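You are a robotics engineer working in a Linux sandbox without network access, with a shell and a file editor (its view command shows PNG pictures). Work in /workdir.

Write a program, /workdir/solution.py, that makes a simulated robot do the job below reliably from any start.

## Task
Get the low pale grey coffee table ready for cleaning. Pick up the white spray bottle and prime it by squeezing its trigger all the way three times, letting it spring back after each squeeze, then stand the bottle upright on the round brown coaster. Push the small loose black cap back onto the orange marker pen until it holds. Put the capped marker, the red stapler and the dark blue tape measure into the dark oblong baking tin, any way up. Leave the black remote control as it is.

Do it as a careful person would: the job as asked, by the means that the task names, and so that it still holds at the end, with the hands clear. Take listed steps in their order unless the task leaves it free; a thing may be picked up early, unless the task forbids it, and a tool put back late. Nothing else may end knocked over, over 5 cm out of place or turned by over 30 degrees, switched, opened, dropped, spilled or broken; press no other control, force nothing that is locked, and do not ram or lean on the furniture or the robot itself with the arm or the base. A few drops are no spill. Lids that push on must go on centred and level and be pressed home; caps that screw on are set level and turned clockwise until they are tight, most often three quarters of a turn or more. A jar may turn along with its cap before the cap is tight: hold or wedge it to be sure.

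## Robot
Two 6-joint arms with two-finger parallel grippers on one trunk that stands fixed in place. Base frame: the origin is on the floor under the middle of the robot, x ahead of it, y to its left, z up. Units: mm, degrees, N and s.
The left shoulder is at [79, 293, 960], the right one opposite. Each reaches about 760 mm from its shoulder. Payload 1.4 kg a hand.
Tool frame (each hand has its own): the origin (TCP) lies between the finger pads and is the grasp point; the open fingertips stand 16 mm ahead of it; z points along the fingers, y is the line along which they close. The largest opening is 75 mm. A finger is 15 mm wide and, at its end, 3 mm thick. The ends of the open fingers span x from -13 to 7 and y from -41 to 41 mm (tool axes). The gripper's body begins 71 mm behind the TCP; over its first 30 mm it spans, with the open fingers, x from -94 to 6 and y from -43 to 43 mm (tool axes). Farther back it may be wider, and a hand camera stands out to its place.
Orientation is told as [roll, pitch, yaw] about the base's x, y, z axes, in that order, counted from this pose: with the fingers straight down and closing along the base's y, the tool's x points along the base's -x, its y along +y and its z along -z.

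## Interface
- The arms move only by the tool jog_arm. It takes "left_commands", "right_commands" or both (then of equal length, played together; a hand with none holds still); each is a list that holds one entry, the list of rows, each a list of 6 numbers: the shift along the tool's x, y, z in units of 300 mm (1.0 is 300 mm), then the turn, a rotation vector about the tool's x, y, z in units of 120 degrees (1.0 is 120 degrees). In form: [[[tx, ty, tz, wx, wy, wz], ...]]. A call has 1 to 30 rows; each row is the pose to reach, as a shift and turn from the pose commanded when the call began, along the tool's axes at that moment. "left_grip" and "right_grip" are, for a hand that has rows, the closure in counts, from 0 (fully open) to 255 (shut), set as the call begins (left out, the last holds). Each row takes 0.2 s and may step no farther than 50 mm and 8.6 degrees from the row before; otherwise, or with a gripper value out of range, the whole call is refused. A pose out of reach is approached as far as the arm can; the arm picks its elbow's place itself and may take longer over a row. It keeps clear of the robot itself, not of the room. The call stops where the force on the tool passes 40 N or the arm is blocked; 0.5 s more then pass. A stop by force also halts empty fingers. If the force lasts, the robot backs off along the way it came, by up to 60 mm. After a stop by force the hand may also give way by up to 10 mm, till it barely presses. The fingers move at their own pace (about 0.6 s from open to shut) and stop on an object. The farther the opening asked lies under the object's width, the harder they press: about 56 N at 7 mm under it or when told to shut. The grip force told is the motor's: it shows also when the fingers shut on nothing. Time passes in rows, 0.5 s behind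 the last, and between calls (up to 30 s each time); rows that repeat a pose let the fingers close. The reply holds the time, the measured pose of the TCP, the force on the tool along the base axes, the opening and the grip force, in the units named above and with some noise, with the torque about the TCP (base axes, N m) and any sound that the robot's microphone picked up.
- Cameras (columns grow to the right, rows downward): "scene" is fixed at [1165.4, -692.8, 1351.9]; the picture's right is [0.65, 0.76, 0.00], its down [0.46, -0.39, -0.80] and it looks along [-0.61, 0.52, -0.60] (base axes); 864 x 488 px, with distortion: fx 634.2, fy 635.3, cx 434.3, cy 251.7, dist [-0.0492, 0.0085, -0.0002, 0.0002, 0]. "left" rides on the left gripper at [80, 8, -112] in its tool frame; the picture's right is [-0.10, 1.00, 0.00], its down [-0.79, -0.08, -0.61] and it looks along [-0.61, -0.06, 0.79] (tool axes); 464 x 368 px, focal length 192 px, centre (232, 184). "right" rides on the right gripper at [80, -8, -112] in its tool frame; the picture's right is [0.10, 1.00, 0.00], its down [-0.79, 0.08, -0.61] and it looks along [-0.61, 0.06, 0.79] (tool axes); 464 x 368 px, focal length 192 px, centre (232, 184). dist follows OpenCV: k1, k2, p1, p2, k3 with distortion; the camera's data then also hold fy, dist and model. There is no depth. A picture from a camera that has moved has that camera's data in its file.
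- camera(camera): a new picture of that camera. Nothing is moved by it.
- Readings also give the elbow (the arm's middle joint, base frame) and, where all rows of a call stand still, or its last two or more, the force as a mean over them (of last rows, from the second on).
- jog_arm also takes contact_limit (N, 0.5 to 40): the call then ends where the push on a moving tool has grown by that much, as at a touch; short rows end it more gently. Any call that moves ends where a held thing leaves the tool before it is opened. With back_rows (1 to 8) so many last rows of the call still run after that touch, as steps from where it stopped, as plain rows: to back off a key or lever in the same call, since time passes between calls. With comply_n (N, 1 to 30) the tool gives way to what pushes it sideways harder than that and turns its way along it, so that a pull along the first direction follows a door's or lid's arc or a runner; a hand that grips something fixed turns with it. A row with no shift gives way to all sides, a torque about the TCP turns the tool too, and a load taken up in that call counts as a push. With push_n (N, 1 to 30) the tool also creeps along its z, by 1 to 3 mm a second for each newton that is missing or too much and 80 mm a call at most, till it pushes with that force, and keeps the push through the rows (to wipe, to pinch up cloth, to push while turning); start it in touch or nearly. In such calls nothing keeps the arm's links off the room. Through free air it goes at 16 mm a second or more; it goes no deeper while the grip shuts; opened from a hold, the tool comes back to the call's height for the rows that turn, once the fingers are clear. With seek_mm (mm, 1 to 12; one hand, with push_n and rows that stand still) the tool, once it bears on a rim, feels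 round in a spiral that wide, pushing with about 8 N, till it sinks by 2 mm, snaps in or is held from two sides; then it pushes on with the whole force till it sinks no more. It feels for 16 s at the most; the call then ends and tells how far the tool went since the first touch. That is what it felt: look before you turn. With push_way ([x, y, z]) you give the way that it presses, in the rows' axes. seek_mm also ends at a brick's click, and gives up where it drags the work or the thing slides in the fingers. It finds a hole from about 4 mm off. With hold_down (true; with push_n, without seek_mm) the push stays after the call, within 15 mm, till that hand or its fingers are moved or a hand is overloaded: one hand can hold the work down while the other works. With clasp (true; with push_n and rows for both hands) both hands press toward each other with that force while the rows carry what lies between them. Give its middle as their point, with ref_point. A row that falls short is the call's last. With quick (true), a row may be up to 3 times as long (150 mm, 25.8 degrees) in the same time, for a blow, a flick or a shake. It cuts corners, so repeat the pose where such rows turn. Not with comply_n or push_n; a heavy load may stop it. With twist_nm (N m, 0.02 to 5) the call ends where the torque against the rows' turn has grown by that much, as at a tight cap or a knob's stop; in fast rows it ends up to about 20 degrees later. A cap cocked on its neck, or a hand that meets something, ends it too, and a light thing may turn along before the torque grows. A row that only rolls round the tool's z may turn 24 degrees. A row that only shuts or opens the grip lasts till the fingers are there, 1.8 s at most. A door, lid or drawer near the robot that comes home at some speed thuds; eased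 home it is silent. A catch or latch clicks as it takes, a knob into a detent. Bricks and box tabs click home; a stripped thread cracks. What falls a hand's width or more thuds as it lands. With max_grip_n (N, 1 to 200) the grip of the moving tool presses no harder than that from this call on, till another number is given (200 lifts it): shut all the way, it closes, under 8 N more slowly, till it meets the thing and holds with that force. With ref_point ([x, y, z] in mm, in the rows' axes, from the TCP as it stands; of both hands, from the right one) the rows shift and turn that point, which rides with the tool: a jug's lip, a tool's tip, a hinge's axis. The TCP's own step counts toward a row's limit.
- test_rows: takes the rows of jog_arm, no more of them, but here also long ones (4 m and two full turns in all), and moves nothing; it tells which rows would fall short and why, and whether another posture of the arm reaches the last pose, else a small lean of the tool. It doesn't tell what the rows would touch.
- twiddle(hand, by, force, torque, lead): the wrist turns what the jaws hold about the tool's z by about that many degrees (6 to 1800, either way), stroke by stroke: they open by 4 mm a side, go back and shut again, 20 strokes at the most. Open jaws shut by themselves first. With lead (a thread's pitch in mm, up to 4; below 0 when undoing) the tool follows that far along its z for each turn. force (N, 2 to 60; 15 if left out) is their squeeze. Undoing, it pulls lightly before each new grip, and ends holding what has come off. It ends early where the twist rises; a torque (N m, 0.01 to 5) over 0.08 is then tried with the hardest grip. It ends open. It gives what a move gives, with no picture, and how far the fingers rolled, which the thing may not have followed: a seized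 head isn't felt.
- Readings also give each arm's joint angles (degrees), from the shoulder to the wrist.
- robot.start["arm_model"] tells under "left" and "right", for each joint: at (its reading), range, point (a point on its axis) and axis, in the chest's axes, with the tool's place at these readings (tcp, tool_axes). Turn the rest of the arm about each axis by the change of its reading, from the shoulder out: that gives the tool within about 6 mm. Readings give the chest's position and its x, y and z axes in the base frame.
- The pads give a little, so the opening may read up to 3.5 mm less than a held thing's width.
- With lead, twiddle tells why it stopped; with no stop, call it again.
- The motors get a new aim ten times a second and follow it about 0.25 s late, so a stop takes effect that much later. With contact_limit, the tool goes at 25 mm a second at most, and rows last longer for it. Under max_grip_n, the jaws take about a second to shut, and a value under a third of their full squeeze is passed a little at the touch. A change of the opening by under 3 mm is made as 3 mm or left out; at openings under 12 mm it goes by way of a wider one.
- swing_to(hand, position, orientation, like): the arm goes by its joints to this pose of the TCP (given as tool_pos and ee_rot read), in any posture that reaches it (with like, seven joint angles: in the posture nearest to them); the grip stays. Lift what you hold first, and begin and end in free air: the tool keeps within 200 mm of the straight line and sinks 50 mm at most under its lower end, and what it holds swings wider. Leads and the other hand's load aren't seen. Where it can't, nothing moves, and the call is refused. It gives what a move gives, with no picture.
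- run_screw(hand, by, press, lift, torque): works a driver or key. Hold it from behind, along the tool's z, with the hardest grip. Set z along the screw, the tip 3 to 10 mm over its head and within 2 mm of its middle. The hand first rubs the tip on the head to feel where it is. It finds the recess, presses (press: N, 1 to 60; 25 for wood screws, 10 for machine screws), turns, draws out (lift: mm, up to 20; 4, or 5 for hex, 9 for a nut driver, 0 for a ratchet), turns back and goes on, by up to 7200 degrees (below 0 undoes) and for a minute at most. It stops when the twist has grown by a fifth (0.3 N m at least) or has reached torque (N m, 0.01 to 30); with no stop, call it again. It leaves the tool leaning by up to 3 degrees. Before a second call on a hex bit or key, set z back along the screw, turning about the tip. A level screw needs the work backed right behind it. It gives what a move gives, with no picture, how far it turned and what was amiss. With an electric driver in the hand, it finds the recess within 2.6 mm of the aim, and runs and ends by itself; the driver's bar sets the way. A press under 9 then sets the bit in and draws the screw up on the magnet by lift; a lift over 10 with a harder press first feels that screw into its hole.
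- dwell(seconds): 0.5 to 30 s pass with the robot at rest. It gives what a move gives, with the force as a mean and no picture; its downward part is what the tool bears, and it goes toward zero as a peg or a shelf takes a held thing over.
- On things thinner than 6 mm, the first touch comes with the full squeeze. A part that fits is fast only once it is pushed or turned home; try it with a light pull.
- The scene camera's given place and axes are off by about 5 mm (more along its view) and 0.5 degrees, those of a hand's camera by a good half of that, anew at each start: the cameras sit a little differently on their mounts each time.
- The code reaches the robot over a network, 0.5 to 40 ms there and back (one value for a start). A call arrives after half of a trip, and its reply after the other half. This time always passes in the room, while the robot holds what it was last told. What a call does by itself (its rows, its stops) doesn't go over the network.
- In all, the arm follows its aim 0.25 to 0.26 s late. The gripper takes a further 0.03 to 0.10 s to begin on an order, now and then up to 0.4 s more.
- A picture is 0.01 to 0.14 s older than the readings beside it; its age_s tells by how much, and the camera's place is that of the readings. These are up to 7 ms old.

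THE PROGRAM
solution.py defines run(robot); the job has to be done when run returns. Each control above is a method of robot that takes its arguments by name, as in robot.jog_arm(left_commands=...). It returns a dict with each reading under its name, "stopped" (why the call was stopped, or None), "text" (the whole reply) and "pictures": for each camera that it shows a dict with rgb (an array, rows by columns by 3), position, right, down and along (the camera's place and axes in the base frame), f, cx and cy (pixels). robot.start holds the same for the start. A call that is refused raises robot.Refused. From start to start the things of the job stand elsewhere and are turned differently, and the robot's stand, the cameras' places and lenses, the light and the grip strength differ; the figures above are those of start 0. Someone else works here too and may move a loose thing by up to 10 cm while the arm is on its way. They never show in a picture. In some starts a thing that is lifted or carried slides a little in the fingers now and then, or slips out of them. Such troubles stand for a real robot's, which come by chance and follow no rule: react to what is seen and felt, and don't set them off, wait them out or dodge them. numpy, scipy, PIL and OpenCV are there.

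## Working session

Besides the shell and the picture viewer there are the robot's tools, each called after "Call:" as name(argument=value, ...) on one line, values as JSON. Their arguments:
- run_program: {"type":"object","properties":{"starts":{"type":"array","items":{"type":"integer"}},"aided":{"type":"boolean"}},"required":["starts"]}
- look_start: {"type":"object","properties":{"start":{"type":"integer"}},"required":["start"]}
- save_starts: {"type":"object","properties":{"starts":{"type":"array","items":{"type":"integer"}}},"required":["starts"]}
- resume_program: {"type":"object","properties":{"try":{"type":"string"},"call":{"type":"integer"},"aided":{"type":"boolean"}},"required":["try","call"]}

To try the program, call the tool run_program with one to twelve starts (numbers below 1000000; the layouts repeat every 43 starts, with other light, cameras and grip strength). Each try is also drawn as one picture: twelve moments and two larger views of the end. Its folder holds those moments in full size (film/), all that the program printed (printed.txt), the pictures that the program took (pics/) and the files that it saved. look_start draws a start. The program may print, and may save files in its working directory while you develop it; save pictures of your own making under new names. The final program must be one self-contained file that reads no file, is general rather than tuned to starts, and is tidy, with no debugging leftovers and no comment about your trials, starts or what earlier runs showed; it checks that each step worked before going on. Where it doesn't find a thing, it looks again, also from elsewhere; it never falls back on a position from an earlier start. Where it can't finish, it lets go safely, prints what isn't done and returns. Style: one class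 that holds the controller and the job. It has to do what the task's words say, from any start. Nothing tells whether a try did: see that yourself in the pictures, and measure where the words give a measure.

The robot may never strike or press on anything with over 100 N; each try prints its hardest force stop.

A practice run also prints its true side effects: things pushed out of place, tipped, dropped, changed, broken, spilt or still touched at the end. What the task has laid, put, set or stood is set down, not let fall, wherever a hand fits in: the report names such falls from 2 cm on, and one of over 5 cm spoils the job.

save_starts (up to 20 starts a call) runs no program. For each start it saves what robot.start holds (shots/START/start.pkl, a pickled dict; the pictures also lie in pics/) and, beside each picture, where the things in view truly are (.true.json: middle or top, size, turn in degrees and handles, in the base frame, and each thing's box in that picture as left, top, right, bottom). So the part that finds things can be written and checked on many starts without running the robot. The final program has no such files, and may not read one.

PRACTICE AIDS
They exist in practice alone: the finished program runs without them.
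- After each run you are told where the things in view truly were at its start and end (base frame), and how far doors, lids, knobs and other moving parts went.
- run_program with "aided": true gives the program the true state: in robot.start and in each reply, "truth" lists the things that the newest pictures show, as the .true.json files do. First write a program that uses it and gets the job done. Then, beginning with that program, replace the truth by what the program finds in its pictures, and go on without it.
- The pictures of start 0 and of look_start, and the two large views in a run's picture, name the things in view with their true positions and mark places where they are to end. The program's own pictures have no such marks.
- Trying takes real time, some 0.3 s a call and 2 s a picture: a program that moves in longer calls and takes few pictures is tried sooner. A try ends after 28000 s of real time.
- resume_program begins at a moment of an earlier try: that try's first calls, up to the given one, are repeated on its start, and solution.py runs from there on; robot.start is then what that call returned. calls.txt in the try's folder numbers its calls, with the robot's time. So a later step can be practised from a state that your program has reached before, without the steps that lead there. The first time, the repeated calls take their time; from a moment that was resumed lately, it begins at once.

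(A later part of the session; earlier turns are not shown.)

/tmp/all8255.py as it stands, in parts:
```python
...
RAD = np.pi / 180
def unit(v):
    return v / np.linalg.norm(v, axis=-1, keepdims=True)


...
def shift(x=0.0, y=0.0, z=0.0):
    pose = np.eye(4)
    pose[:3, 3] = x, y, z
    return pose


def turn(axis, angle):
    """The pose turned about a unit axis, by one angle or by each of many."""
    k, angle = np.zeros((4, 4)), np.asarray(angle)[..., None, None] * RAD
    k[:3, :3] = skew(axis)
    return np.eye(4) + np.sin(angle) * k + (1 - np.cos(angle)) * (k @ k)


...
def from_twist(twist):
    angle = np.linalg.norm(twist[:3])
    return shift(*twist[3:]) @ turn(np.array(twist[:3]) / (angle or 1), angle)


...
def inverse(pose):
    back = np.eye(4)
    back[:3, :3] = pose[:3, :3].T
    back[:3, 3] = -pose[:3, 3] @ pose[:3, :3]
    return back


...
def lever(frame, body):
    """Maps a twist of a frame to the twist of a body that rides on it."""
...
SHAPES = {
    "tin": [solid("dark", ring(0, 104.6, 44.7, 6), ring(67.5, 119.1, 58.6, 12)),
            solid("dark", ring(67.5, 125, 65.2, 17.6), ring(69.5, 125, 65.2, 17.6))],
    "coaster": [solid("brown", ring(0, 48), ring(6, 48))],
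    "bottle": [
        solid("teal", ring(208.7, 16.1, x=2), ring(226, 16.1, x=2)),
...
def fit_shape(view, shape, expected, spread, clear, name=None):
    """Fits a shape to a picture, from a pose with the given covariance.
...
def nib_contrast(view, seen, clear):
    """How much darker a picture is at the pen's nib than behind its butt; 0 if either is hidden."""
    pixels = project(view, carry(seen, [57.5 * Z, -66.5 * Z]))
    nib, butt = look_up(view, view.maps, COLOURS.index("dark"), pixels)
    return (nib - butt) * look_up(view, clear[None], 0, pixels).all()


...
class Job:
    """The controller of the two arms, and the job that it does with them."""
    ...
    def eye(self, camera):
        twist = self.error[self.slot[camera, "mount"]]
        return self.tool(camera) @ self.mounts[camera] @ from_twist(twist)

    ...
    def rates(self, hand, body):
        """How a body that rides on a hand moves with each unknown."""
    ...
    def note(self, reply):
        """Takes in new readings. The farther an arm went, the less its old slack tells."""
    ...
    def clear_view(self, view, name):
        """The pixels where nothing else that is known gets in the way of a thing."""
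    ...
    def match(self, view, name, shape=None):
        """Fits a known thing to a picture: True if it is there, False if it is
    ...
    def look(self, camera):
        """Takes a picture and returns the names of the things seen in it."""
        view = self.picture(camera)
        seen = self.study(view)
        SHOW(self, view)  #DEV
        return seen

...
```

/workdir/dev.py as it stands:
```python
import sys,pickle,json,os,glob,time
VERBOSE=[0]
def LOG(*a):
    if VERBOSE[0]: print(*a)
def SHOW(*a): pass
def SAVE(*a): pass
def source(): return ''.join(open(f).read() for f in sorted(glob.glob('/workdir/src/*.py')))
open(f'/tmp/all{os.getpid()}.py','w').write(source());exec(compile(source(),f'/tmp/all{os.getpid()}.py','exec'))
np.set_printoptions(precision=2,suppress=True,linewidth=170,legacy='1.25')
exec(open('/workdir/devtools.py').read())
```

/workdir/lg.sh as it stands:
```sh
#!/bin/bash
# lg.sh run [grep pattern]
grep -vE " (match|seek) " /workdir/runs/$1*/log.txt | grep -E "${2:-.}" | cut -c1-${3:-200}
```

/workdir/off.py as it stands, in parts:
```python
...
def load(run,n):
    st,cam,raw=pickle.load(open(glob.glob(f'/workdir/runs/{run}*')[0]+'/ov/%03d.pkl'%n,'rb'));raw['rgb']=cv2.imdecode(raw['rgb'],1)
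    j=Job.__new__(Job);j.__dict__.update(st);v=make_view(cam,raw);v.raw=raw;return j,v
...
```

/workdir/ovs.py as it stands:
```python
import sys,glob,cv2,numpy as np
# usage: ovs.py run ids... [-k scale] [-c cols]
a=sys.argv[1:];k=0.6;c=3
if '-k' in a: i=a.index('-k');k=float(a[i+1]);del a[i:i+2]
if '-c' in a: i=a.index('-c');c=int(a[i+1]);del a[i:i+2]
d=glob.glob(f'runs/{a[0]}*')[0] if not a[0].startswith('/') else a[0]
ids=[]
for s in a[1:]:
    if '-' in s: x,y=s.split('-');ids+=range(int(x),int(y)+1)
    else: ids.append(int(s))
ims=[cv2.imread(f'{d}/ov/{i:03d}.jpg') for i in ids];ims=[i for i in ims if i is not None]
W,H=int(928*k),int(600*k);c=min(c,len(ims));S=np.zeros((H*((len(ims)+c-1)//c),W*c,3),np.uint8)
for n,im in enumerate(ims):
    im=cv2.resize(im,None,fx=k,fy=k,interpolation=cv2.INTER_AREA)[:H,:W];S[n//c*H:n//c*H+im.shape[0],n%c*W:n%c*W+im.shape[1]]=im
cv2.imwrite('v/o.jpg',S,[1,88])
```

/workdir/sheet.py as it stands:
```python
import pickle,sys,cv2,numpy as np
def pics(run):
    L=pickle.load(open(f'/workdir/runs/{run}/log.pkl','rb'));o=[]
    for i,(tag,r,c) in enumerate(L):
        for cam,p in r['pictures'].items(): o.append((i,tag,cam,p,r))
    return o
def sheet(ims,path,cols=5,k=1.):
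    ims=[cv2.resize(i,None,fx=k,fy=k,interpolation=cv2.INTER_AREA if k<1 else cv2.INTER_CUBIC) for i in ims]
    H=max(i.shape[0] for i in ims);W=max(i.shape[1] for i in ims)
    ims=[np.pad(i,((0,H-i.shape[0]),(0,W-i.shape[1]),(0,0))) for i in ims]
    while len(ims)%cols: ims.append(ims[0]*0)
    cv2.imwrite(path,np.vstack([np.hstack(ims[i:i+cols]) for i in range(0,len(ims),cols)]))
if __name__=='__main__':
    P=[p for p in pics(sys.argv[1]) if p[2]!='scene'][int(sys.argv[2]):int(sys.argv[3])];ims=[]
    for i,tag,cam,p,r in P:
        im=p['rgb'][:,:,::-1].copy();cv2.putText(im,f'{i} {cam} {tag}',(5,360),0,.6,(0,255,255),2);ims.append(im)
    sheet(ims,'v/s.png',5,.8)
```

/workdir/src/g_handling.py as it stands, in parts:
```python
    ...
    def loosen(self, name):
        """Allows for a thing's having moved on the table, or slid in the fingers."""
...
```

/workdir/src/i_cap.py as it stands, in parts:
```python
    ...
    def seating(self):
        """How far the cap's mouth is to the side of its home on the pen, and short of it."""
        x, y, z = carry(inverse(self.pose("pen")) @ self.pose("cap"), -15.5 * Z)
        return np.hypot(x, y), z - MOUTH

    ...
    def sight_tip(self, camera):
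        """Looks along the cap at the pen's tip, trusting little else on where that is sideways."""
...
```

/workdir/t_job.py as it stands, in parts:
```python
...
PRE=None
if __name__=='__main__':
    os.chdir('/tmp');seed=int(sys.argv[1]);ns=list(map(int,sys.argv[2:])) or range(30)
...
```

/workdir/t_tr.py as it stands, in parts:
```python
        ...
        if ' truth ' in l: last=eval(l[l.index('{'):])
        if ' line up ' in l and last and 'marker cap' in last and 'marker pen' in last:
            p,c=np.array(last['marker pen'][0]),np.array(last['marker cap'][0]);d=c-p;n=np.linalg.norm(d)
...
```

View /workdir/v/o.jpg

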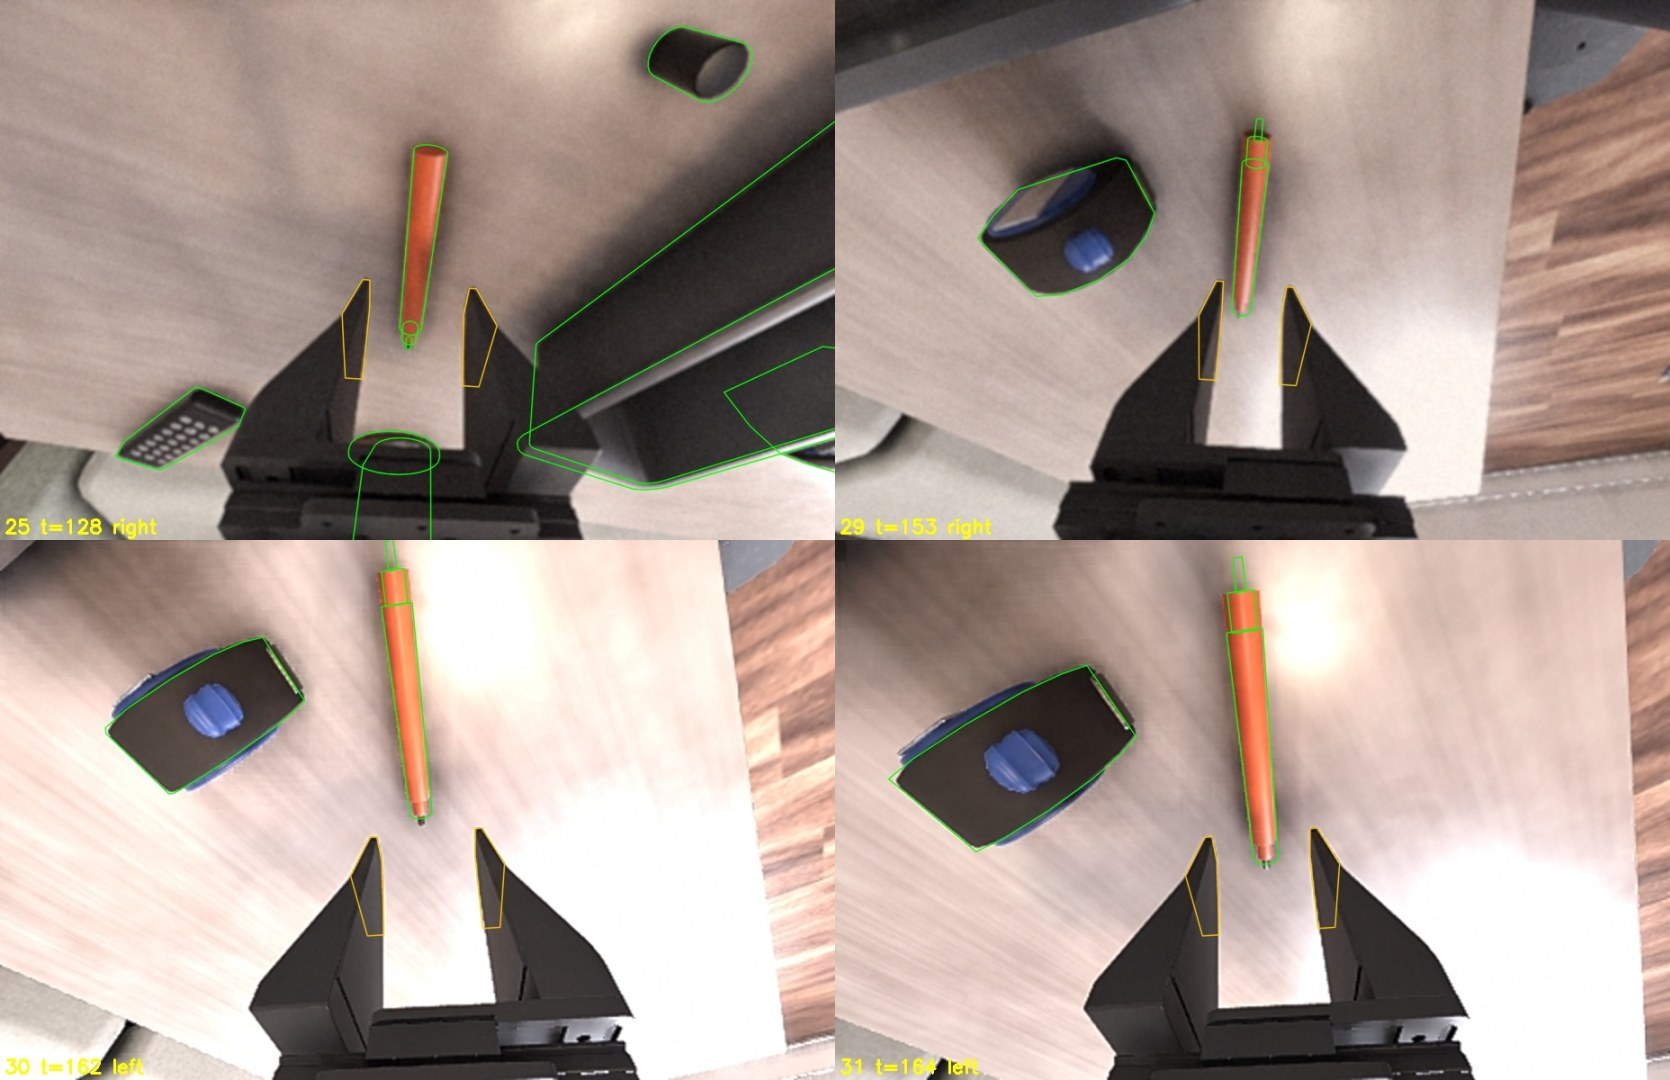

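```bash
cd /workdir && cat > t_nib.py <<'EOF'
from off import *
rows=[]
for run in sys.argv[1:]:
  d=glob.glob(f'runs/{run}*')[0]
  for l in open(d+'/log.txt'):
    if ' PIC ' not in l: continue
    n=int(l.split()[2])
    try: j,v=load(run,n)
    except Exception as e: continue
    if 'pen' not in j.things: continue
    try:
        if not j.match(v,'pen'): continue
    except Exception as e: print(run,n,e);continue
    pose=j.pose('pen');back=inverse(j.eye(v.camera));clear=j.clear_view(v,'pen');R=[]
    for p in (pose,pose@shift(z=-9)@turn(X,180)):
        sp=np.diag([1,1,0.1,1,1,2.5])**2
        f=fit_shape(v,SHAPES['pen'],back@p,sp,clear,'pen')
        R.append((f.quality,nib_contrast(v,back@p@from_twist(f.twist),clear)) if f else (np.nan,0))
    rows.append((run,n,v.camera,bool(j.things['pen'].holder),np.linalg.norm((back@pose)[:3,3]),R[0][0],R[1][0],R[0][1],R[1][1]))
    print('%s %3d %5s held %d dist %4.0f  q %.2f vs %.2f  d %+.2f  nib %+.2f vs %+.2f'%(*rows[-1][:7],R[0][0]-R[1][0],*rows[-1][7:]))
pickle.dump(rows,open('/tmp/nib.pkl','wb'))
EOF
ls runs | tail -32 | tr '\n' ' '; timeout 550 python t_nib.py 026_start20 026_start4 024_start1 024_start6 | awk '$3!="scene"' | cut -c5-
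```

```text
010_start2 010_start3 010_start5 011_start0 012_start0 013_start0 014_start0 015_start0 015_start2 016_start0 017_start0 018_start0 019_start0 020_start0 021_start0 021_start1 021_start2 021_start4 022_start0 022_start2 022_start5 022_start6 023_start5 024_start1 024_start4 024_start5 024_start6 025_start6 026_start13 026_start20 026_start3 026_start4 start20   4  left held 0 dist  690  q 0.96 vs 1.00  d -0.04  nib +0.00 vs -0.00
start20   5  left held 0 dist  717  q 1.00 vs 0.97  d +0.03  nib +0.00 vs -0.00
start20   6 right held 0 dist  509  q 0.99 vs 0.94  d +0.05  nib +0.14 vs -0.14
start20   7 right held 0 dist  454  q 1.00 vs 0.82  d +0.18  nib +0.00 vs -0.00
start20   8 right held 0 dist  496  q 1.00 vs 0.87  d +0.13  nib +0.64 vs -0.64
start20   9 right held 0 dist  516  q 1.00 vs 0.81  d +0.19  nib +0.32 vs -0.32
start20  24 right held 0 dist  217  q 0.94 vs 0.71  d +0.22  nib +0.37 vs -0.45
start20  25 right held 0 dist  184  q 0.97 vs 0.76  d +0.21  nib +0.05 vs -0.21
start20  26 right held 1 dist  150  q 1.00 vs 0.72  d +0.28  nib +0.16 vs -0.25
start20  28 right held 1 dist  152  q 0.83 vs 0.55  d +0.27  nib -0.19 vs +0.18
start20  29 right held 0 dist  219  q 0.83 vs 0.67  d +0.16  nib -1.22 vs +0.79
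start20  30  left held 0 dist  195  q 0.75 vs 0.97  d -0.22  nib -0.87 vs +0.87
start20  31  left held 0 dist  164  q 0.74 vs 0.97  d -0.23  nib +0.02 vs -0.02
start20  32  left held 1 dist  129  q 0.73 vs 0.94  d -0.21  nib +0.04 vs +0.02
start20  37  left held 1 dist  131  q 0.77 vs 0.98  d -0.21  nib -0.46 vs +0.46
start20  39 right held 1 dist  233  q 0.85 vs 0.71  d +0.15  nib -0.00 vs +0.00
start20  41  left held 1 dist  130  q 0.76 vs 0.98  d -0.22  nib -0.20 vs +0.20
start20  42 right held 1 dist  232  q 0.85 vs 0.71  d +0.14  nib -0.00 vs +0.00
start20  44  left held 1 dist  131  q 0.79 vs 0.98  d -0.19  nib -0.26 vs +0.26
start20  45 right held 1 dist  220  q 0.85 vs 0.70  d +0.15  nib -0.00 vs +0.00
start20  47  left held 1 dist  131  q 0.77 vs 0.98  d -0.21  nib -0.25 vs +0.25
start20  48 right held 1 dist  209  q 0.85 vs 0.80  d +0.05  nib -0.00 vs +0.00
start20  51  left held 1 dist  129  q 0.75 vs 0.98  d -0.24  nib -0.26 vs +0.27
start20  53 right held 1 dist  241  q 0.85 vs 0.67  d +0.18  nib -0.00 vs +0.00
start20  55  left held 1 dist  130  q 0.76 vs 0.98  d -0.22  nib -0.30 vs +0.30
start20  56 right held 1 dist  241  q 0.88 vs 0.69  d +0.18  nib -0.00 vs +0.00
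start20  58  left held 1 dist  130  q 0.75 vs 0.98  d -0.23  nib -0.20 vs +0.19
start20  59 right held 1 dist  222  q 0.84 vs 0.73  d +0.12  nib -0.00 vs +0.00
start20  62 right held 1 dist  209  q 0.83 vs 0.76  d +0.07  nib -0.00 vs +0.00
start20  65 right held 1 dist  211  q 0.82 vs 0.78  d +0.04  nib -0.00 vs +0.00
start20  68 right held 1 dist  210  q 0.77 vs 0.75  d +0.02  nib -0.00 vs +0.00
start20  71 right held 1 dist  209  q 0.80 vs 0.74  d +0.06  nib -0.00 vs +0.00
start20  76 right held 1 dist  240  q 0.87 vs 0.75  d +0.12  nib -0.00 vs +0.00
start20  79 right held 1 dist  240  q 0.89 vs 0.73  d +0.16  nib -0.00 vs +0.00
start20  82 right held 1 dist  218  q 0.90 vs 1.00  d -0.10  nib -0.00 vs +0.00
start20  85 right held 1 dist  211  q 0.87 vs 1.00  d -0.13  nib -0.00 vs +0.00
start20  88 right held 1 dist  219  q 0.86 vs 1.00  d -0.14  nib -0.00 vs +0.00
start20  91 right held 1 dist  219  q 0.89 vs 1.00  d -0.11  nib -0.00 vs +0.00
start20  94 right held 1 dist  209  q 0.83 vs 0.83  d +0.00  nib -0.00 vs +0.00
start20  97 right held 1 dist  210  q 0.98 vs 0.96  d +0.01  nib +0.00 vs -0.00
start20 100 right held 1 dist  208  q 0.82 vs 0.80  d +0.02  nib -0.00 vs +0.00
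start20 103 right held 1 dist  207  q 0.87 vs 0.86  d +0.01  nib -0.00 vs +0.00
start20 106 right held 1 dist  206  q 0.89 vs 0.81  d +0.08  nib -0.00 vs +0.00
start4   3  left held 0 dist  599  q 1.00 vs 0.90  d +0.10  nib +0.60 vs -0.60
start4   4  left held 0 dist  542  q 1.00 vs 0.92  d +0.08  nib +0.58 vs -0.59
start4   5  left held 0 dist  570  q 1.00 vs 0.98  d +0.02  nib +0.44 vs -0.44
start4   6 right held 0 dist  576  q 0.67 vs 0.66  d +0.01  nib +0.48 vs -0.80
start4   8 right held 0 dist  484  q 0.72 vs 0.67  d +0.05  nib +0.43 vs -0.43
start4   9 right held 0 dist  511  q 0.57 vs 0.53  d +0.04  nib +0.29 vs -0.38
start4  30 right held 0 dist  233  q 0.84 vs 0.69  d +0.15  nib +0.10 vs -0.19
start4  31 right held 0 dist  200  q 0.95 vs 0.74  d +0.21  nib -0.15 vs +0.03
start4  32 right held 1 dist  171  q 0.74 vs 0.54  d +0.20  nib -0.01 vs -0.06
start4  37 right held 1 dist  172  q 0.97 vs 0.75  d +0.22  nib -0.00 vs +0.00
start4  39  left held 1 dist  233  q 0.97 vs 0.85  d +0.13  nib +0.00 vs -0.00
start4  41 right held 1 dist  171  q 0.97 vs 0.67  d +0.30  nib -0.00 vs +0.00
start4  42  left held 1 dist  232  q 1.00 vs 0.79  d +0.21  nib +0.00 vs -0.00
start4  44 right held 1 dist  171  q 0.97 vs 0.74  d +0.24  nib -0.00 vs +0.00
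start4  45  left held 1 dist  216  q 1.00 vs 0.83  d +0.17  nib +0.00 vs -0.00
start4  47 right held 1 dist  171  q 0.95 vs 0.67  d +0.28  nib +0.00 vs -0.00
start4  48  left held 1 dist  204  q 1.00 vs 0.84  d +0.16  nib +0.00 vs -0.00
start4  50 right held 1 dist  170  q 0.96 vs 0.72  d +0.23  nib +0.00 vs -0.00
start4  51  left held 1 dist  203  q 0.95 vs 0.87  d +0.08  nib +0.00 vs -0.00
start1   3  left held 0 dist  615  q 1.00 vs 0.93  d +0.07  nib +0.33 vs -0.28
start1   4  left held 0 dist  557  q 1.00 vs 0.96  d +0.04  nib +0.21 vs -0.23
start1   5  left held 0 dist  591  q 0.98 vs 0.96  d +0.02  nib +0.24 vs -0.24
start1   6 right held 0 dist  573  q 0.98 vs 0.91  d +0.07  nib -0.37 vs +0.05
start1   7 right held 0 dist  505  q 0.98 vs 0.90  d +0.08  nib +0.04 vs -0.19
start1   8 right held 0 dist  486  q 0.97 vs 0.88  d +0.10  nib +0.02 vs -0.06
start1   9 right held 0 dist  507  q 0.95 vs 0.88  d +0.08  nib -0.16 vs -0.02
start1  10  left held 0 dist  508  q 0.97 vs 0.87  d +0.10  nib +0.00 vs -0.00
start1  25 right held 0 dist  239  q 0.99 vs 0.80  d +0.18  nib -0.60 vs +0.23
start1  26 right held 0 dist  206  q 0.98 vs 0.81  d +0.17  nib -0.56 vs -0.03
start1  27 right held 0 dist  196  q 0.81 vs 1.00  d -0.19  nib -0.26 vs -0.57
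start1  29 right held 0 dist  207  q 0.83 vs 0.84  d -0.01  nib -0.42 vs +0.26
start1  30 right held 0 dist  177  q 0.84 vs 0.80  d +0.04  nib -0.54 vs +0.64
start1  31 right held 0 dist  189  q 0.99 vs 0.80  d +0.19  nib -0.01 vs -0.15
start1  33 right held 0 dist  235  q 0.98 vs 0.82  d +0.16  nib -0.27 vs +0.10
start1  34 right held 0 dist  207  q 1.00 vs 0.81  d +0.19  nib -0.68 vs +0.11
start1  35 right held 1 dist  175  q 1.00 vs 0.63  d +0.37  nib -0.00 vs -0.00
start1  36  left held 1 dist  327  q 0.69 vs 0.55  d +0.14  nib +1.69 vs -1.00
start1  37  left held 1 dist  310  q 0.82 vs 0.69  d +0.14  nib +0.00 vs -0.00
start1  38  left held 1 dist  298  q 0.88 vs 0.71  d +0.17  nib +0.00 vs -0.00
start1  42  left held 1 dist  229  q 0.85 vs 0.80  d +0.05  nib +1.13 vs -1.61
start1  44 right held 1 dist  175  q 0.99 vs 0.76  d +0.23  nib -0.00 vs +0.00
start1  45  left held 1 dist  231  q 1.00 vs 0.87  d +0.13  nib +1.05 vs -1.32
start1  47 right held 1 dist  176  q 0.97 vs 0.75  d +0.23  nib -0.00 vs +0.00
start1  48  left held 1 dist  213  q 0.99 vs 0.83  d +0.17  nib +0.00 vs -1.10
start1  50 right held 1 dist  176  q 0.96 vs 0.69  d +0.27  nib -0.00 vs +0.00
start1  51  left held 1 dist  209  q 0.98 vs 0.82  d +0.16  nib +0.00 vs -0.98
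start1  53 right held 1 dist  176  q 0.96 vs 0.70  d +0.27  nib -0.00 vs -0.00
start1  54  left held 1 dist  205  q 0.99 vs 0.88  d +0.11  nib +0.00 vs -1.54
start6   3  left held 0 dist  592  q 1.00 vs 0.88  d +0.12  nib +1.13 vs -1.13
start6   4  left held 0 dist  539  q 1.00 vs 0.88  d +0.12  nib +0.66 vs -0.66
start6   5  left held 0 dist  561  q 1.00 vs 0.97  d +0.03  nib +0.73 vs -0.73
start6   6 right held 0 dist  584  q 0.83 vs 0.79  d +0.04  nib -0.39 vs +0.39
start6   7 right held 0 dist  522  q 0.74 vs 0.70  d +0.04  nib +0.76 vs -0.78
start6   8 right held 0 dist  493  q 0.95 vs 0.82  d +0.12  nib +0.47 vs -0.47
start6   9 right held 0 dist  520  q 0.95 vs 0.90  d +0.05  nib +0.75 vs -0.21
start6  18 right held 0 dist  488  q 0.80 vs 0.72  d +0.08  nib -0.00 vs +0.00
start6  19 right held 0 dist  464  q 0.75 vs 0.79  d -0.04  nib -0.00 vs +0.00
start6  27 right held 0 dist  236  q 1.00 vs 0.84  d +0.16  nib -0.02 vs -0.01
start6  28 right held 0 dist  203  q 1.00 vs 0.84  d +0.16  nib -0.14 vs -0.03
start6  29 right held 1 dist  173  q 1.00 vs 0.57  d +0.43  nib -0.38 vs -0.16
start6  36  left held 1 dist  250  q 1.00 vs 0.73  d +0.27  nib +0.00 vs -0.00
start6  38 right held 1 dist  176  q 1.00 vs 0.59  d +0.41  nib +0.00 vs -0.00
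start6  39  left held 1 dist  249  q 1.00 vs 0.74  d +0.26  nib +0.00 vs -0.85
start6  42  left held 1 dist  225  q 0.97 vs 0.79  d +0.19  nib +0.00 vs +0.00
start6  45  left held 1 dist  222  q 1.00 vs 0.93  d +0.07  nib +0.00 vs -0.00
start6  48  left held 1 dist  221  q 1.00 vs 0.87  d +0.13  nib +0.00 vs -0.00
start6  51  left held 1 dist  216  q 1.00 vs 0.90  d +0.10  nib +0.00 vs -0.00
start6  54  left held 1 dist  216  q 1.00 vs 0.86  d +0.14  nib +0.00 vs -0.00
start6  57  left held 1 dist  219  q 1.00 vs 0.90  d +0.10  nib +0.00 vs -0.00
```

```bash
cd /workdir && timeout 550 python t_nib.py 026_start3 026_start13 024_start4 024_start5 022_start0 022_start2 022_start5 022_start6 021_start0 021_start1 021_start2 021_start4 > /tmp/nib.txt; wc -l /tmp/nib.txt; awk '$13<0.0' /tmp/nib.txt | awk '!($5==1 && $7>195 && $3!="scene")' | cut -c1-100; grep -c "nib flipped" runs/02*/log.txt | grep -v ":0"
```

```text
994 /tmp/nib.txt
026_start3  37  left held 0 dist   97  q 0.71 vs 0.75  d -0.04  nib +0.00 vs -0.00
024_start5  30  left held 0 dist  222  q 0.82 vs 0.96  d -0.14  nib -1.39 vs +1.51
021_start1 166 right held 0 dist  358  q 0.98 vs 1.00  d -0.02  nib +0.00 vs -0.00
021_start2   7 right held 0 dist  577  q 0.92 vs 0.93  d -0.01  nib +0.90 vs -0.57
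021_start4   6 right held 0 dist  578  q 0.62 vs 0.66  d -0.03  nib +0.68 vs -0.54
021_start4  28 right held 1 dist  177  q 0.69 vs 0.72  d -0.02  nib +0.19 vs -0.16
runs/026_start20/log.txt:1
```

```bash
cd /workdir && ./lg.sh 026_start3 "TROUBLE|CHECK|SOUND|STOP|seat|push|pull|take |lay |mating|ready|NOPATH|width" 210 | awk '$1>100' | cut -c1-210 | head -120
```

```text
 101.7 CHECKPOINT standbottle call 92
 118.7 lay bottle right off [-0.06  0.05  0.    0.5  -0.27 -1.05]
 123.4 CHECKPOINT cappen call 112
 123.4 ready pen inf
 142.2 take pen left off [ 0.19 -0.05  0.01 -1.23 -1.45  0.24] grip [-147.    0. -103.  -12.    0.  -35.]
 143.5 width 12.7 13.6 51.2
 161.3 lay pen left off [ 0.91  0.15 -0.01  0.36 -1.27  1.85]
 165.7 ready pen 5.37
 165.7 ready cap inf
 178.8 take cap left off [-0.19  0.35 -0.    4.34 -1.59 -1.28] grip [ 50. 120. -24.  -7.   7.  17.]
 179.9 width 13.0 14 50.9
 192.2 lay cap left off [-0.36 -0.91  0.26 -0.37  1.22  0.96]
 196.6 ready cap 0.32
 196.6 ready pen 5.31
 211.5 take pen right off [ 0.04  0.46  0.26  2.59  2.24 -0.23] grip [  0.  44.   0. -11.   0. -35.]
 212.6 width 12.7 13.6 51.0
 216.1 ready cap 0.31
 231.9 take cap left off [ 0.38 -0.05 -0.37 -0.47  0.21 -0.79] grip [ 39. 146. -10.   0.   0.  10.]
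 233.2 width 13.5 14 50.3
 235.4 mating plan 4.76 (array([ 18.95,  20.01, 148.37, -17.24, -42.64, -42.28]), array([-26.89,  54.6 , 132.87, -64.12,  49.66, -89.98]))
 249.3 CHECKPOINT faced call 229
 253.6 TROUBLE the pen doesn't show in front of the cap [('cap_pen', 1927), ('line_up', 1868)]
 255.7 mating plan 4.83 (array([ 37.12,  38.69, 121.27, -22.84, -44.  , -47.12]), array([  1.62,  27.87, 143.65,  -5.92,  45.88, -92.75]))
 267.1 CHECKPOINT faced call 255
 281.7 seat 0 [ 2.6 12.6]
 286.4 seat 1 [ 7.  12.5]
 291.2 seat 2 [ 7.4 12.6]
 296.0 seat 3 [8.9 3.7]
 314.5 seat 0 [1.3 5.5]
 319.3 seat 1 [1.5 5.4]
 320.4 push 6 [1.7 4.7]
 321.6 push 9 [2.5 2.8]
 322.8 push 12 [3.1 2.1]
 323.9 push 15 [3.6 0.6]
 325.1 push 18 [ 3.7 -0.4]
 326.2 push 21 [ 4.2 -2.3]
 327.4 push 24 [ 4.7 -5.8]
 328.5 push 27 [  87.1 -174.1]
 328.5 TROUBLE row 1 steps farther than a row can; nothing moved [('cap_pen', 1928), ('press_home', 1905), ('<lambda>', 1881), ('send', 1072), ('f', 2121), ('call', 68), ('_answer', 54)]
 333.9 mating plan 4.64 (array([ 26.87,  57.09, 118.  , -24.46, -36.86, -54.63]), array([-13.81,  78.9 , 117.04, -65.78,  48.98, -93.66]))
 345.5 CHECKPOINT faced call 353
 349.8 TROUBLE the pen doesn't show in front of the cap [('cap_pen', 1927), ('line_up', 1868)]
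 352.0 mating plan 5.07 (array([ 39.9 ,  52.5 ,  91.95,  11.82, -54.57,  -6.88]), array([ 10.01,  56.89, 103.68,  57.53,  48.5 , -47.55]))
 365.4 CHECKPOINT faced call 378
 370.5 TROUBLE the pen doesn't show in front of the cap [('cap_pen', 1927), ('line_up', 1868)]
 372.9 mating plan 5.12 (array([ 29.9 ,  45.79, 131.25, -45.96, -62.63,   1.88]), array([-12.05,  37.81, 110.92,  49.73,  36.16, -83.21]))
 381.1 CHECKPOINT faced call 403
 385.5 TROUBLE the pen doesn't show in front of the cap [('cap_pen', 1927), ('line_up', 1868)]
 387.7 mating plan 5.06 (array([ 20.54,  66.03, 114.9 , -41.96, -53.65, -27.28]), array([-15.43,  67.08,  86.12,  31.8 ,  39.02, -88.18]))
 397.0 CHECKPOINT faced call 428
 403.8 TROUBLE the pen doesn't show in front of the cap [('cap_pen', 1927), ('line_up', 1868)]
 418.9 lay cap left off [-0.11 -0.1  -0.08  0.38  1.02  5.36]
 423.3 ready cap 0.22
 423.3 ready cap 0.22
 438.4 take cap left off [ 0.03  0.15  0.01  0.84 -0.01  0.21] grip [132. 101. -23.   0.   0.  10.]
 439.7 width 13.8 14 51.4
 441.7 mating plan 5.2 (array([ 13.39,  64.86, 114.34, -21.27, -46.67, -48.99]), array([-20.94,  90.51,  73.79, -11.74,  61.62, -84.75]))
 454.7 CHECKPOINT faced call 490
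 459.7 TROUBLE the pen doesn't show in front of the cap [('cap_pen', 1927), ('line_up', 1868)]
 462.3 mating plan 5.2 (array([ 39.68,  40.07, 124.61, -27.16, -48.81, -21.42]), array([  3.78,  34.09, 134.68,  19.87,  51.62, -67.49]))
 475.8 CHECKPOINT faced call 516
 479.8 TROUBLE the pen doesn't show in front of the cap [('cap_pen', 1927), ('line_up', 1868)]
 497.2 lay cap left off [ 0.32  0.03 -0.15  0.53 -1.47 -0.02]
 516.9 lay pen right off [-0.04 -0.    0.07  0.19  0.83  1.96]
 521.6 CHECKPOINT putmarker call 563
 521.6 TROUBLE the pen has no cap on [('<lambda>', 2049), ('stow', 1978)]
 521.6 TROUBLE the pen has no cap on [('<lambda>', 2049), ('stow', 1978)]
 521.6 TROUBLE the pen has no cap on [('<lambda>', 2049), ('stow', 1978)]
 521.6 TROUBLE the pen has no cap on [('<lambda>', 2049), ('stow', 1978)]
 521.6 TROUBLE the pen has no cap on [('<lambda>', 2049), ('stow', 1978)]
 521.6 TROUBLE the pen has no cap on [('<lambda>', 2049), ('stow', 1978)]
 521.6 TROUBLE the pen has no cap on [('<lambda>', 2049), ('stow', 1978)]
 521.6 TROUBLE the pen has no cap on [('<lambda>', 2049), ('stow', 1978)]
 521.6 CHECKPOINT putstapler call 570
 521.6 ready stapler inf
 539.7 take stapler left off [ 0.05 -0.01 -0.02  0.75  0.16  0.38] grip [-142.    0.    0.   25.   -4.   48.]
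 540.9 width 33.8 35.5 51.3
 553.7 TROUBLE the arm met something [('<lambda>', 2050), ('stow', 1988), ('fetch', 1652), ('ready', 1623), ('lay', 1595), ('glide', 1124)]
 561.4 TROUBLE the stapler slipped from the fingers [('<lambda>', 2050), ('stow', 1988), ('fetch', 1652), ('ready', 1623), ('lay', 1595), ('glide', 1118), ('line', 1113), ('drive', 1100), ('send', 1079), ('chec
 566.1 ready stapler 5.79
 576.2 TROUBLE the stapler has been moved [('<lambda>', 2050), ('stow', 1988), ('fetch', 1652), ('take', 1559), ('confirm', 1538)]
 576.2 ready stapler inf
 591.0 take stapler left off [ 0.17  0.11  0.15 -0.7  -1.42  1.1 ] grip [  0. 127. 127.  57.  -2.  22.]
 592.6 width 47.0 44 50.5
 595.0 TROUBLE no free place for the stapler [('<lambda>', 2050), ('stow', 1988), ('fetch', 1652), ('ready', 1623), ('waypoint', 1506)]
 595.0 TROUBLE no free place for the stapler [('<lambda>', 2050), ('stow', 1988), ('fetch', 1652), ('ready', 1623), ('waypoint', 1506)]
 595.0 TROUBLE no free place for the stapler [('<lambda>', 2050), ('stow', 1988), ('fetch', 1652), ('ready', 1623), ('waypoint', 1506)]
 595.0 TROUBLE no free place for the stapler [('<lambda>', 2050), ('stow', 1988), ('fetch', 1652), ('ready', 1623), ('waypoint', 1506)]
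 595.0 TROUBLE no free place for the stapler [('<lambda>', 2050), ('stow', 1988), ('fetch', 1652), ('ready', 1623), ('waypoint', 1506)]
 595.0 TROUBLE no free place for the stapler [('empty_hands', 1642), ('waypoint', 1506)]
 595.0 TROUBLE no free place for the stapler [('empty_hands', 1642), ('waypoint', 1506)]
 595.0 TROUBLE no free place for the stapler [('empty_hands', 1642), ('waypoint', 1506)]
 595.0 TROUBLE no free place for the stapler [('empty_hands', 1642), ('waypoint', 1506)]
 595.0 TROUBLE no free place for the stapler [('empty_hands', 1642), ('waypoint', 1506)]
 595.0 TROUBLE no free place for the stapler [('empty_hands', 1642), ('waypoint', 1506)]
 595.0 TROUBLE no free place for the stapler [('empty_hands', 1642), ('waypoint', 1506)]
 595.0 TROUBLE no free place for the stapler [('empty_hands', 1642), ('waypoint', 1506)]
 595.0 CHECKPOINT puttape call 647
 595.0 ready tape 2.38
 612.9 take tape right off [ 0.1  -0.1  -0.02 -1.02 -2.83  0.79] grip [  0. 160.   0.   0.   0.  55.]
 614.1 width 31.9 31 51.0
 632.1 lay tape right off [ 0.06  0.2   0.17 -4.71  0.23 -1.26]
```

```bash
cd /workdir && grep -E "PIC|match.*(pen|cap)|line up" runs/026_start3/log.txt | awk '$1>248 && $1<309' | tr '\n' ';' | sed 's/PIC/\nPIC/g' | cut -c1-230; python ovs.py 026_start3 53 54 68 69 70 71 -k 0.6 -c 3
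```

```text
 249.3 match scene pen (0.97, 0.72, 0.2); 249.3 match scene cap (0.97, 0.2, 1.6); 249.3 match scene cap (0.97, 0.2, 1.6); 249.3 
PIC 47 scene; 249.3 match left pen (0.23, 0.69, 1.3); 249.3 match left cap (1.0, 0.46, 0.2); 249.3 match left pen (0.19, 0.65, 1.6); 249.3 
PIC 48 left; 249.3 match scene pen (0.98, 0.72, 0.1); 249.3 match scene cap (0.88, 0.2, 1.6); 249.3 match scene cap (0.88, 0.2, 1.6); 249.3 
PIC 49 scene; 249.3 match right pen (1.0, 0.41, 0.0); 249.3 match right cap None; 249.3 match right cap None; 249.3 
PIC 50 right; 249.3 match left pen (0.25, 1.0, 0.2); 249.3 match left pen (0.18, 0.64, 0.3); 249.3 match left cap (1.0, 0.45, 0.0); 249.3 match left pen (0.22, 0.65, 0.3); 249.3 
PIC 51 left; 249.3 line up False 1.6 60.0; 251.9 match scene pen (1.0, 0.72, 0.0); 251.9 match scene cap (0.66, 0.33, 1.8); 251.9 match scene cap (0.66, 0.33, 1.8); 251.9 
PIC 52 scene; 251.9 match right pen (1.0, 0.41, 0.1); 251.9 match right cap None; 251.9 match right cap None; 251.9 
PIC 53 right; 251.9 match left pen (0.38, 1.0, 0.7); 251.9 match left pen (0.24, 0.66, 0.0); 251.9 match left cap (1.0, 0.45, 0.0); 251.9 match left pen (0.26, 0.66, 0.1); 251.9 
PIC 54 left; 251.9 line up False 2.5 40.6; 253.6 match scene pen (1.0, 0.72, 0.0); 253.6 match scene cap (0.71, 0.33, 1.3); 253.6 match scene cap (0.71, 0.33, 1.3); 253.6 
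PIC 55 scene; 253.6 match right pen (1.0, 0.41, 0.1); 253.6 match right cap None; 253.6 match right cap None; 253.6 
PIC 56 right; 253.6 match left pen (0.34, 1.0, 0.5); 253.6 match left pen (0.29, 0.64, 0.3); 253.6 match left cap (1.0, 0.44, 0.0); 253.6 match left pen (0.27, 0.64, 0.4); 253.6 
PIC 57 left; 253.6 line up False 1.4 40.1; 255.7 match scene pen (0.99, 0.72, 0.0); 255.7 match scene cap (0.92, 0.24, 2.2); 255.7 match scene cap (0.92, 0.24, 2.2); 255.7 
PIC 58 scene; 264.0 match scene pen (0.99, 0.72, 0.2); 264.0 match scene cap (0.9, 0.24, 2.5); 264.0 match scene cap (0.9, 0.24, 2.5); 264.0 
PIC 59 scene; 264.0 match right pen (0.84, 0.54, 0.3); 264.0 match right cap (0.55, 0.24, 0.0); 264.0 match right cap (0.55, 0.24, 0.0); 264.0 
PIC 60 right; 267.1 match scene pen (1.0, 0.72, 0.2); 267.1 match scene cap (1.0, 0.21, 1.7); 267.1 match scene cap (1.0, 0.21, 1.7); 267.1 
PIC 61 scene; 267.1 match left pen (0.86, 0.62, 0.3); 267.1 match left cap (1.0, 0.45, 0.0); 267.1 
PIC 62 left; 267.1 match scene pen (1.0, 0.72, 0.0); 267.1 match scene cap (1.0, 0.19, 1.9); 267.1 match scene cap (1.0, 0.19, 1.9); 267.1 
PIC 63 scene; 267.1 match right pen (1.0, 0.41, 0.0); 267.1 match right cap None; 267.1 match right cap None; 267.1 
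PIC 64 right; 267.1 match left pen (0.95, 1.0, 0.3); 267.1 match left pen (0.93, 0.61, 0.1); 267.1 match left cap (1.0, 0.44, 0.0); 267.1 
PIC 65 left; 267.1 line up True 2.8 60.6; 269.8 match scene pen (1.0, 0.72, 0.2); 269.8 match scene cap None; 269.8 match scene cap None; 269.8 
PIC 66 scene; 269.8 match right pen (1.0, 0.41, 0.2); 269.8 match right cap None; 269.8 match right cap None; 269.8 
PIC 67 right; 269.8 match left pen (0.92, 1.0, 1.1); 269.8 match left pen (0.93, 0.59, 0.2); 269.8 match left cap (1.0, 0.44, 0.0); 269.8 
PIC 68 left; 269.8 line up True 1.1 38.1; 271.9 match scene pen (0.99, 0.72, 0.1); 271.9 match scene cap (1.0, 0.21, 2.1); 271.9 match scene cap (1.0, 0.21, 2.1); 271.9 
PIC 69 scene; 271.9 match right pen (1.0, 0.41, 1.2); 271.9 match right cap None; 271.9 match right cap None; 271.9 
PIC 70 right; 271.9 match left pen (0.96, 1.0, 0.4); 271.9 match left pen (0.95, 0.59, 0.4); 271.9 match left cap (1.0, 0.44, 0.0); 271.9 
PIC 71 left; 271.9 line up True 2.5 27.5; 273.4 match scene pen (0.99, 0.72, 0.1); 273.4 match scene cap (1.0, 0.21, 1.8); 273.4 match scene cap (1.0, 0.21, 1.8); 273.4 
PIC 72 scene; 273.4 match right pen (1.0, 0.4, 1.6); 273.4 match right cap None; 273.4 match right cap None; 273.4 
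PIC 73 right; 273.4 match left pen (0.92, 1.0, 0.1); 273.4 match left pen (0.95, 0.59, 0.2); 273.4 match left cap (1.0, 0.35, 0.0); 273.4 
PIC 74 left; 273.4 line up True 1.9 24.1; 275.1 match scene pen (0.99, 0.72, 0.2); 275.1 match scene cap (1.0, 0.21, 2.3); 275.1 match scene cap (1.0, 0.21, 2.3); 275.1 
PIC 75 scene; 275.1 match right pen (1.0, 0.4, 0.8); 275.1 match right cap None; 275.1 match right cap None; 275.1 
PIC 76 right; 275.1 match left pen (0.98, 1.0, 0.2); 275.1 match left pen (0.98, 0.59, 0.2); 275.1 match left cap (1.0, 0.34, 0.0); 275.1 
PIC 77 left; 275.1 line up True 0.2 23.1; 299.5 match scene pen (0.98, 0.7, 0.2); 299.5 match scene cap None; 299.5 match scene cap None; 299.5 
PIC 78 scene; 299.5 match right pen (1.0, 0.37, 0.4); 299.5 match right cap None; 299.5 match right cap None; 299.5 
PIC 79 right; 299.5 match left pen (0.98, 1.0, 0.9); 299.5 match left pen (0.93, 0.61, 0.3); 299.5 match left cap (1.0, 0.43, 0.1); 299.5 
PIC 80 left; 299.5 line up True 9.0 23.4; 302.8 match scene pen (0.99, 0.72, 0.6); 302.8 match scene cap (1.0, 0.19, 2.9); 302.8 match scene cap (1.0, 0.19, 2.9); 302.8 
PIC 81 scene; 302.8 match right pen (1.0, 0.4, 0.5); 302.8 match right cap None; 302.8 match right cap None; 302.8 
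PIC 82 right; 302.8 match left pen (0.94, 1.0, 0.7); 302.8 match left pen (0.93, 0.6, 0.1); 302.8 match left cap (1.0, 0.43, 0.0); 302.8 
PIC 83 left; 302.8 line up True 3.5 36.7; 304.7 match scene pen (0.99, 0.71, 0.3); 304.7 match scene cap (1.0, 0.19, 2.9); 304.7 match scene cap (1.0, 0.19, 2.9); 304.7 
PIC 84 scene; 304.7 match right pen (1.0, 0.39, 3.1); 304.7 match right cap None; 304.7 match right cap None; 304.7 
PIC 85 right; 304.7 match left pen (0.92, 1.0, 0.7); 304.7 match left pen (0.95, 0.59, 0.1); 304.7 match left cap (1.0, 0.4, 0.0); 304.7 
PIC 86 left; 304.7 line up True 2.5 26.3; 306.5 match scene pen (0.99, 0.7, 0.3); 306.5 match scene cap (1.0, 0.23, 2.4); 306.5 match scene cap (1.0, 0.23, 2.4); 306.5 
PIC 87 scene; 306.5 match right pen (1.0, 0.38, 5.2); 306.5 match right cap None; 306.5 match right cap None; 306.5 
PIC 88 right; 306.5 match left pen (0.98, 1.0, 0.4); 306.5 match left pen (1.0, 0.58, 0.6); 306.5 match left cap (1.0, 0.35, 0.0); 306.5 
PIC 89 left; 306.5 line up True 1.9 25.1; 308.2 match scene pen (0.99, 0.7, 0.4); 308.2 match scene cap (1.0, 0.21, 3.0); 308.2 match scene cap (1.0, 0.21, 3.0); 308.2 
PIC 90 scene; 308.2 match right pen (1.0, 0.38, 4.0); 308.2 match right cap None; 308.2 match right cap None; 308.2 
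PIC 91 right; 308.2 match left pen (0.9, 1.0, 0.5); 308.2 match left pen (1.0, 0.58, 0.1); 308.2 match left cap (1.0, 0.34, 0.0); 308.2 
PIC 92 left; 308.2 line up True 1.5 24.4;
```

View /workdir/v/o.jpg

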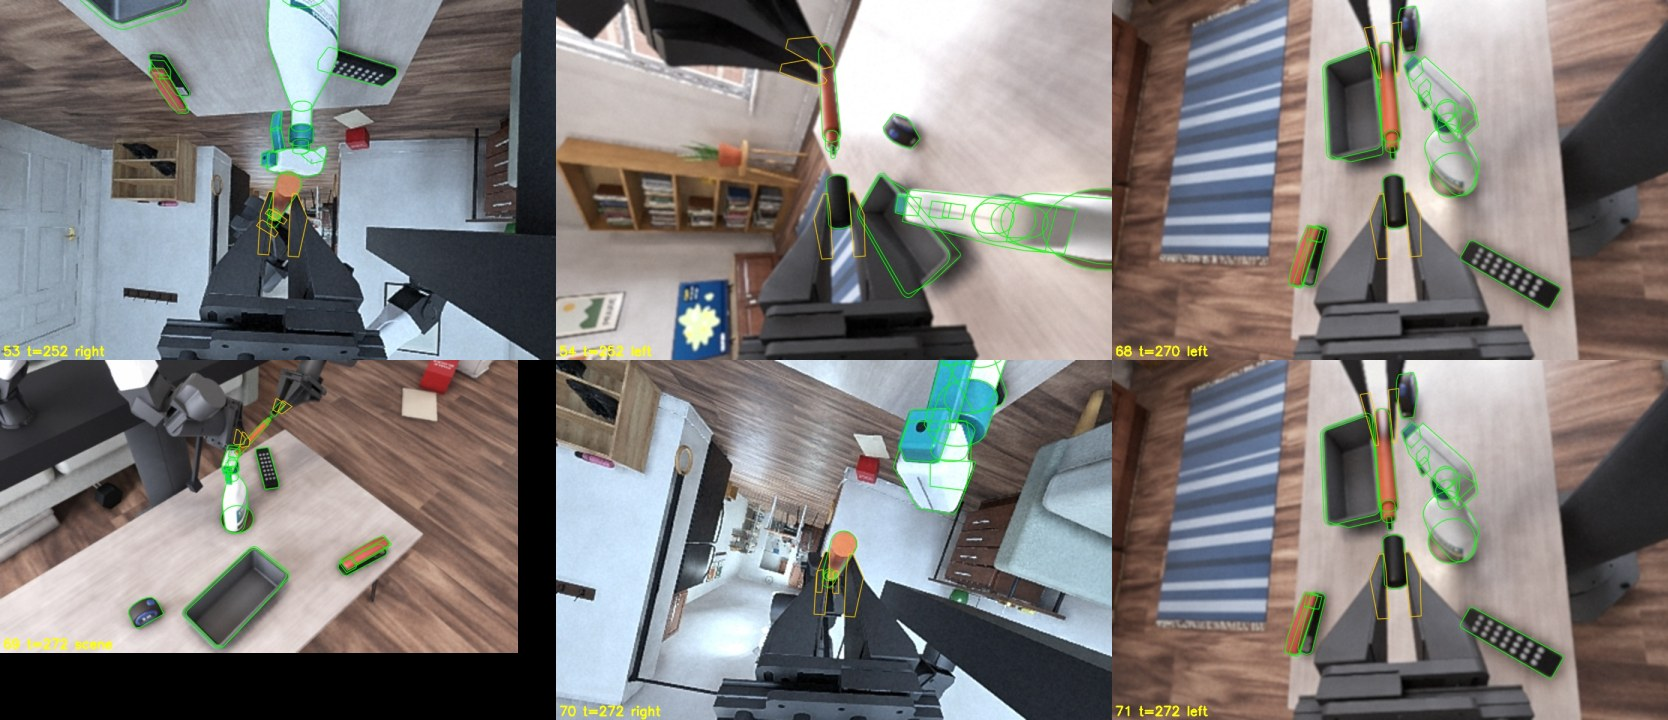

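```bash
cd /workdir && cat > t_lu.py <<'EOF'
from off import *
G=Job.match.__globals__;out=[];G['LOG']=lambda *a:out.append(a)
def episodes(run):
    E=[];cur=None;pics=[]
    for l in open(glob.glob(f'runs/{run}*')[0]+'/log.txt'):
        if ' PIC ' in l: pics.append([int(l.split()[2]),l.split()[3],None])
        elif ' truth ' in l: pics[-1][2]=eval(l[l.index('{'):])
        elif ' line up ' in l:
            tr=pics[-1][2]
            if cur is None: cur=[];E.append(cur)
            cur.append((pics[-3:],l.split()[3]))
        elif ' slide ' in l or 'TROUBLE' in l: 
            if cur and 'TROUBLE' in l: E.pop()
            cur=None
    return E
def err(j,tr):
    p,c=np.array(tr['marker pen'][0]),np.array(tr['marker cap'][0]);P=j.pose('pen');C=j.pose('cap')
    e=(C[:3,3]-P[:3,3])-(c-p);ax=P[:3,2];los=C[:3,3]-j.eye(j.things['cap'].holder)[:3,3];d=unit(los-ax*(los@ax));s=np.cross(ax,d)
    hc,hp=j.things['cap'].holder,j.things['pen'].holder;M=C@shift(z=-15.5)
    R=j.rates(hc,M)-j.rates(hp,M);R[:,j.slot['cap']]+=lever(C,M);R[:,j.slot['pen']]-=lever(P,M)
    S=M[:3,:3]@(R@j.spread@R.T)[3:,3:]@M[:3,:3].T
    sc=unit(C[:3,3]-j.eye('scene')[:3,3])
    return np.array([e@d,e@s,e@ax,np.sqrt(d@S@d),np.sqrt(s@S@s),abs(np.cross(ax,sc)@d),P[2,2]-abs(np.cos(tr['marker pen'][2]*RAD))*np.sign(P[2,2])])
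if __name__=='__main__':
  for run in sys.argv[1:]:
    for ep in episodes(run):
        j=None;line=[]
        for pics,seen in ep:
            if j is not None:
                j.note(load(run,pics[0][0])[0].reply);j.loosen('pen');j.loosen('cap')
            for k,(n,cam,tr) in enumerate(pics):
                j2,v=load(run,n);j=j or j2;out.clear()
                j.picture=lambda c:v
                if k==2: j.sight_tip(cam)
                else: j.look(cam)
                if k==0 and hasattr(j,'sight_cap'): j.sight_cap(v)
                if k==0: sc=[o[3] for o in out if o[0]=='match' and o[2]=='cap'][-1:]
                if k==1: pc=[o[3] for o in out if o[0]=='match' and o[2]=='cap'][-1:]
        if tr and 'marker cap' in tr and 'marker pen' in tr:
            e=err(j,tr);print(run,n,'err depth %+.1f side %+.1f axial %+.1f | sd %.1f %.1f | scene use %.2f'%tuple(e[:6]),'scene cap',sc,'pen cam',pc,'seat',np.round(j.seating(),1))
EOF
timeout 550 python t_lu.py 026_start3 026_start13 026_start4 024_start1 024_start5 024_start6
```

```text
026_start3 77 err depth +3.7 side -0.4 axial -2.9 | sd 2.5 0.5 | scene use 0.67 scene cap [(1.0, 0.21, 2.3)] pen cam [None] seat [ 0.2 23.1]
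026_start3 92 err depth +6.0 side -0.1 axial -2.3 | sd 2.5 0.5 | scene use 0.67 scene cap [(1.0, 0.21, 3.0)] pen cam [None] seat [ 1.5 24.4]
026_start13 280 err depth +2.7 side -0.8 axial +0.6 | sd 4.0 0.8 | scene use 0.85 scene cap [None] pen cam [(1.0, 0.23, 0.1)] seat [ 1.9 23.2]
026_start4 51 err depth +1.5 side +0.0 axial +3.5 | sd 2.8 0.5 | scene use 0.76 scene cap [None] pen cam [None] seat [ 1.3 25.3]
024_start1 54 err depth +0.4 side -0.9 axial -0.3 | sd 4.1 0.8 | scene use 0.06 scene cap [(0.3, 0.27, 0.0)] pen cam [None] seat [ 0.3 24.3]
024_start5 121 err depth +0.7 side +0.8 axial -3.0 | sd 4.1 0.9 | scene use 0.84 scene cap [None] pen cam [(1.0, 0.1, 0.7)] seat [ 0.5 25.5]
024_start6 57 err depth -0.7 side +0.9 axial +1.0 | sd 3.9 0.9 | scene use 0.89 scene cap [(1.0, 0.24, 0.1)] pen cam [None] seat [ 2.4 25.3]
```

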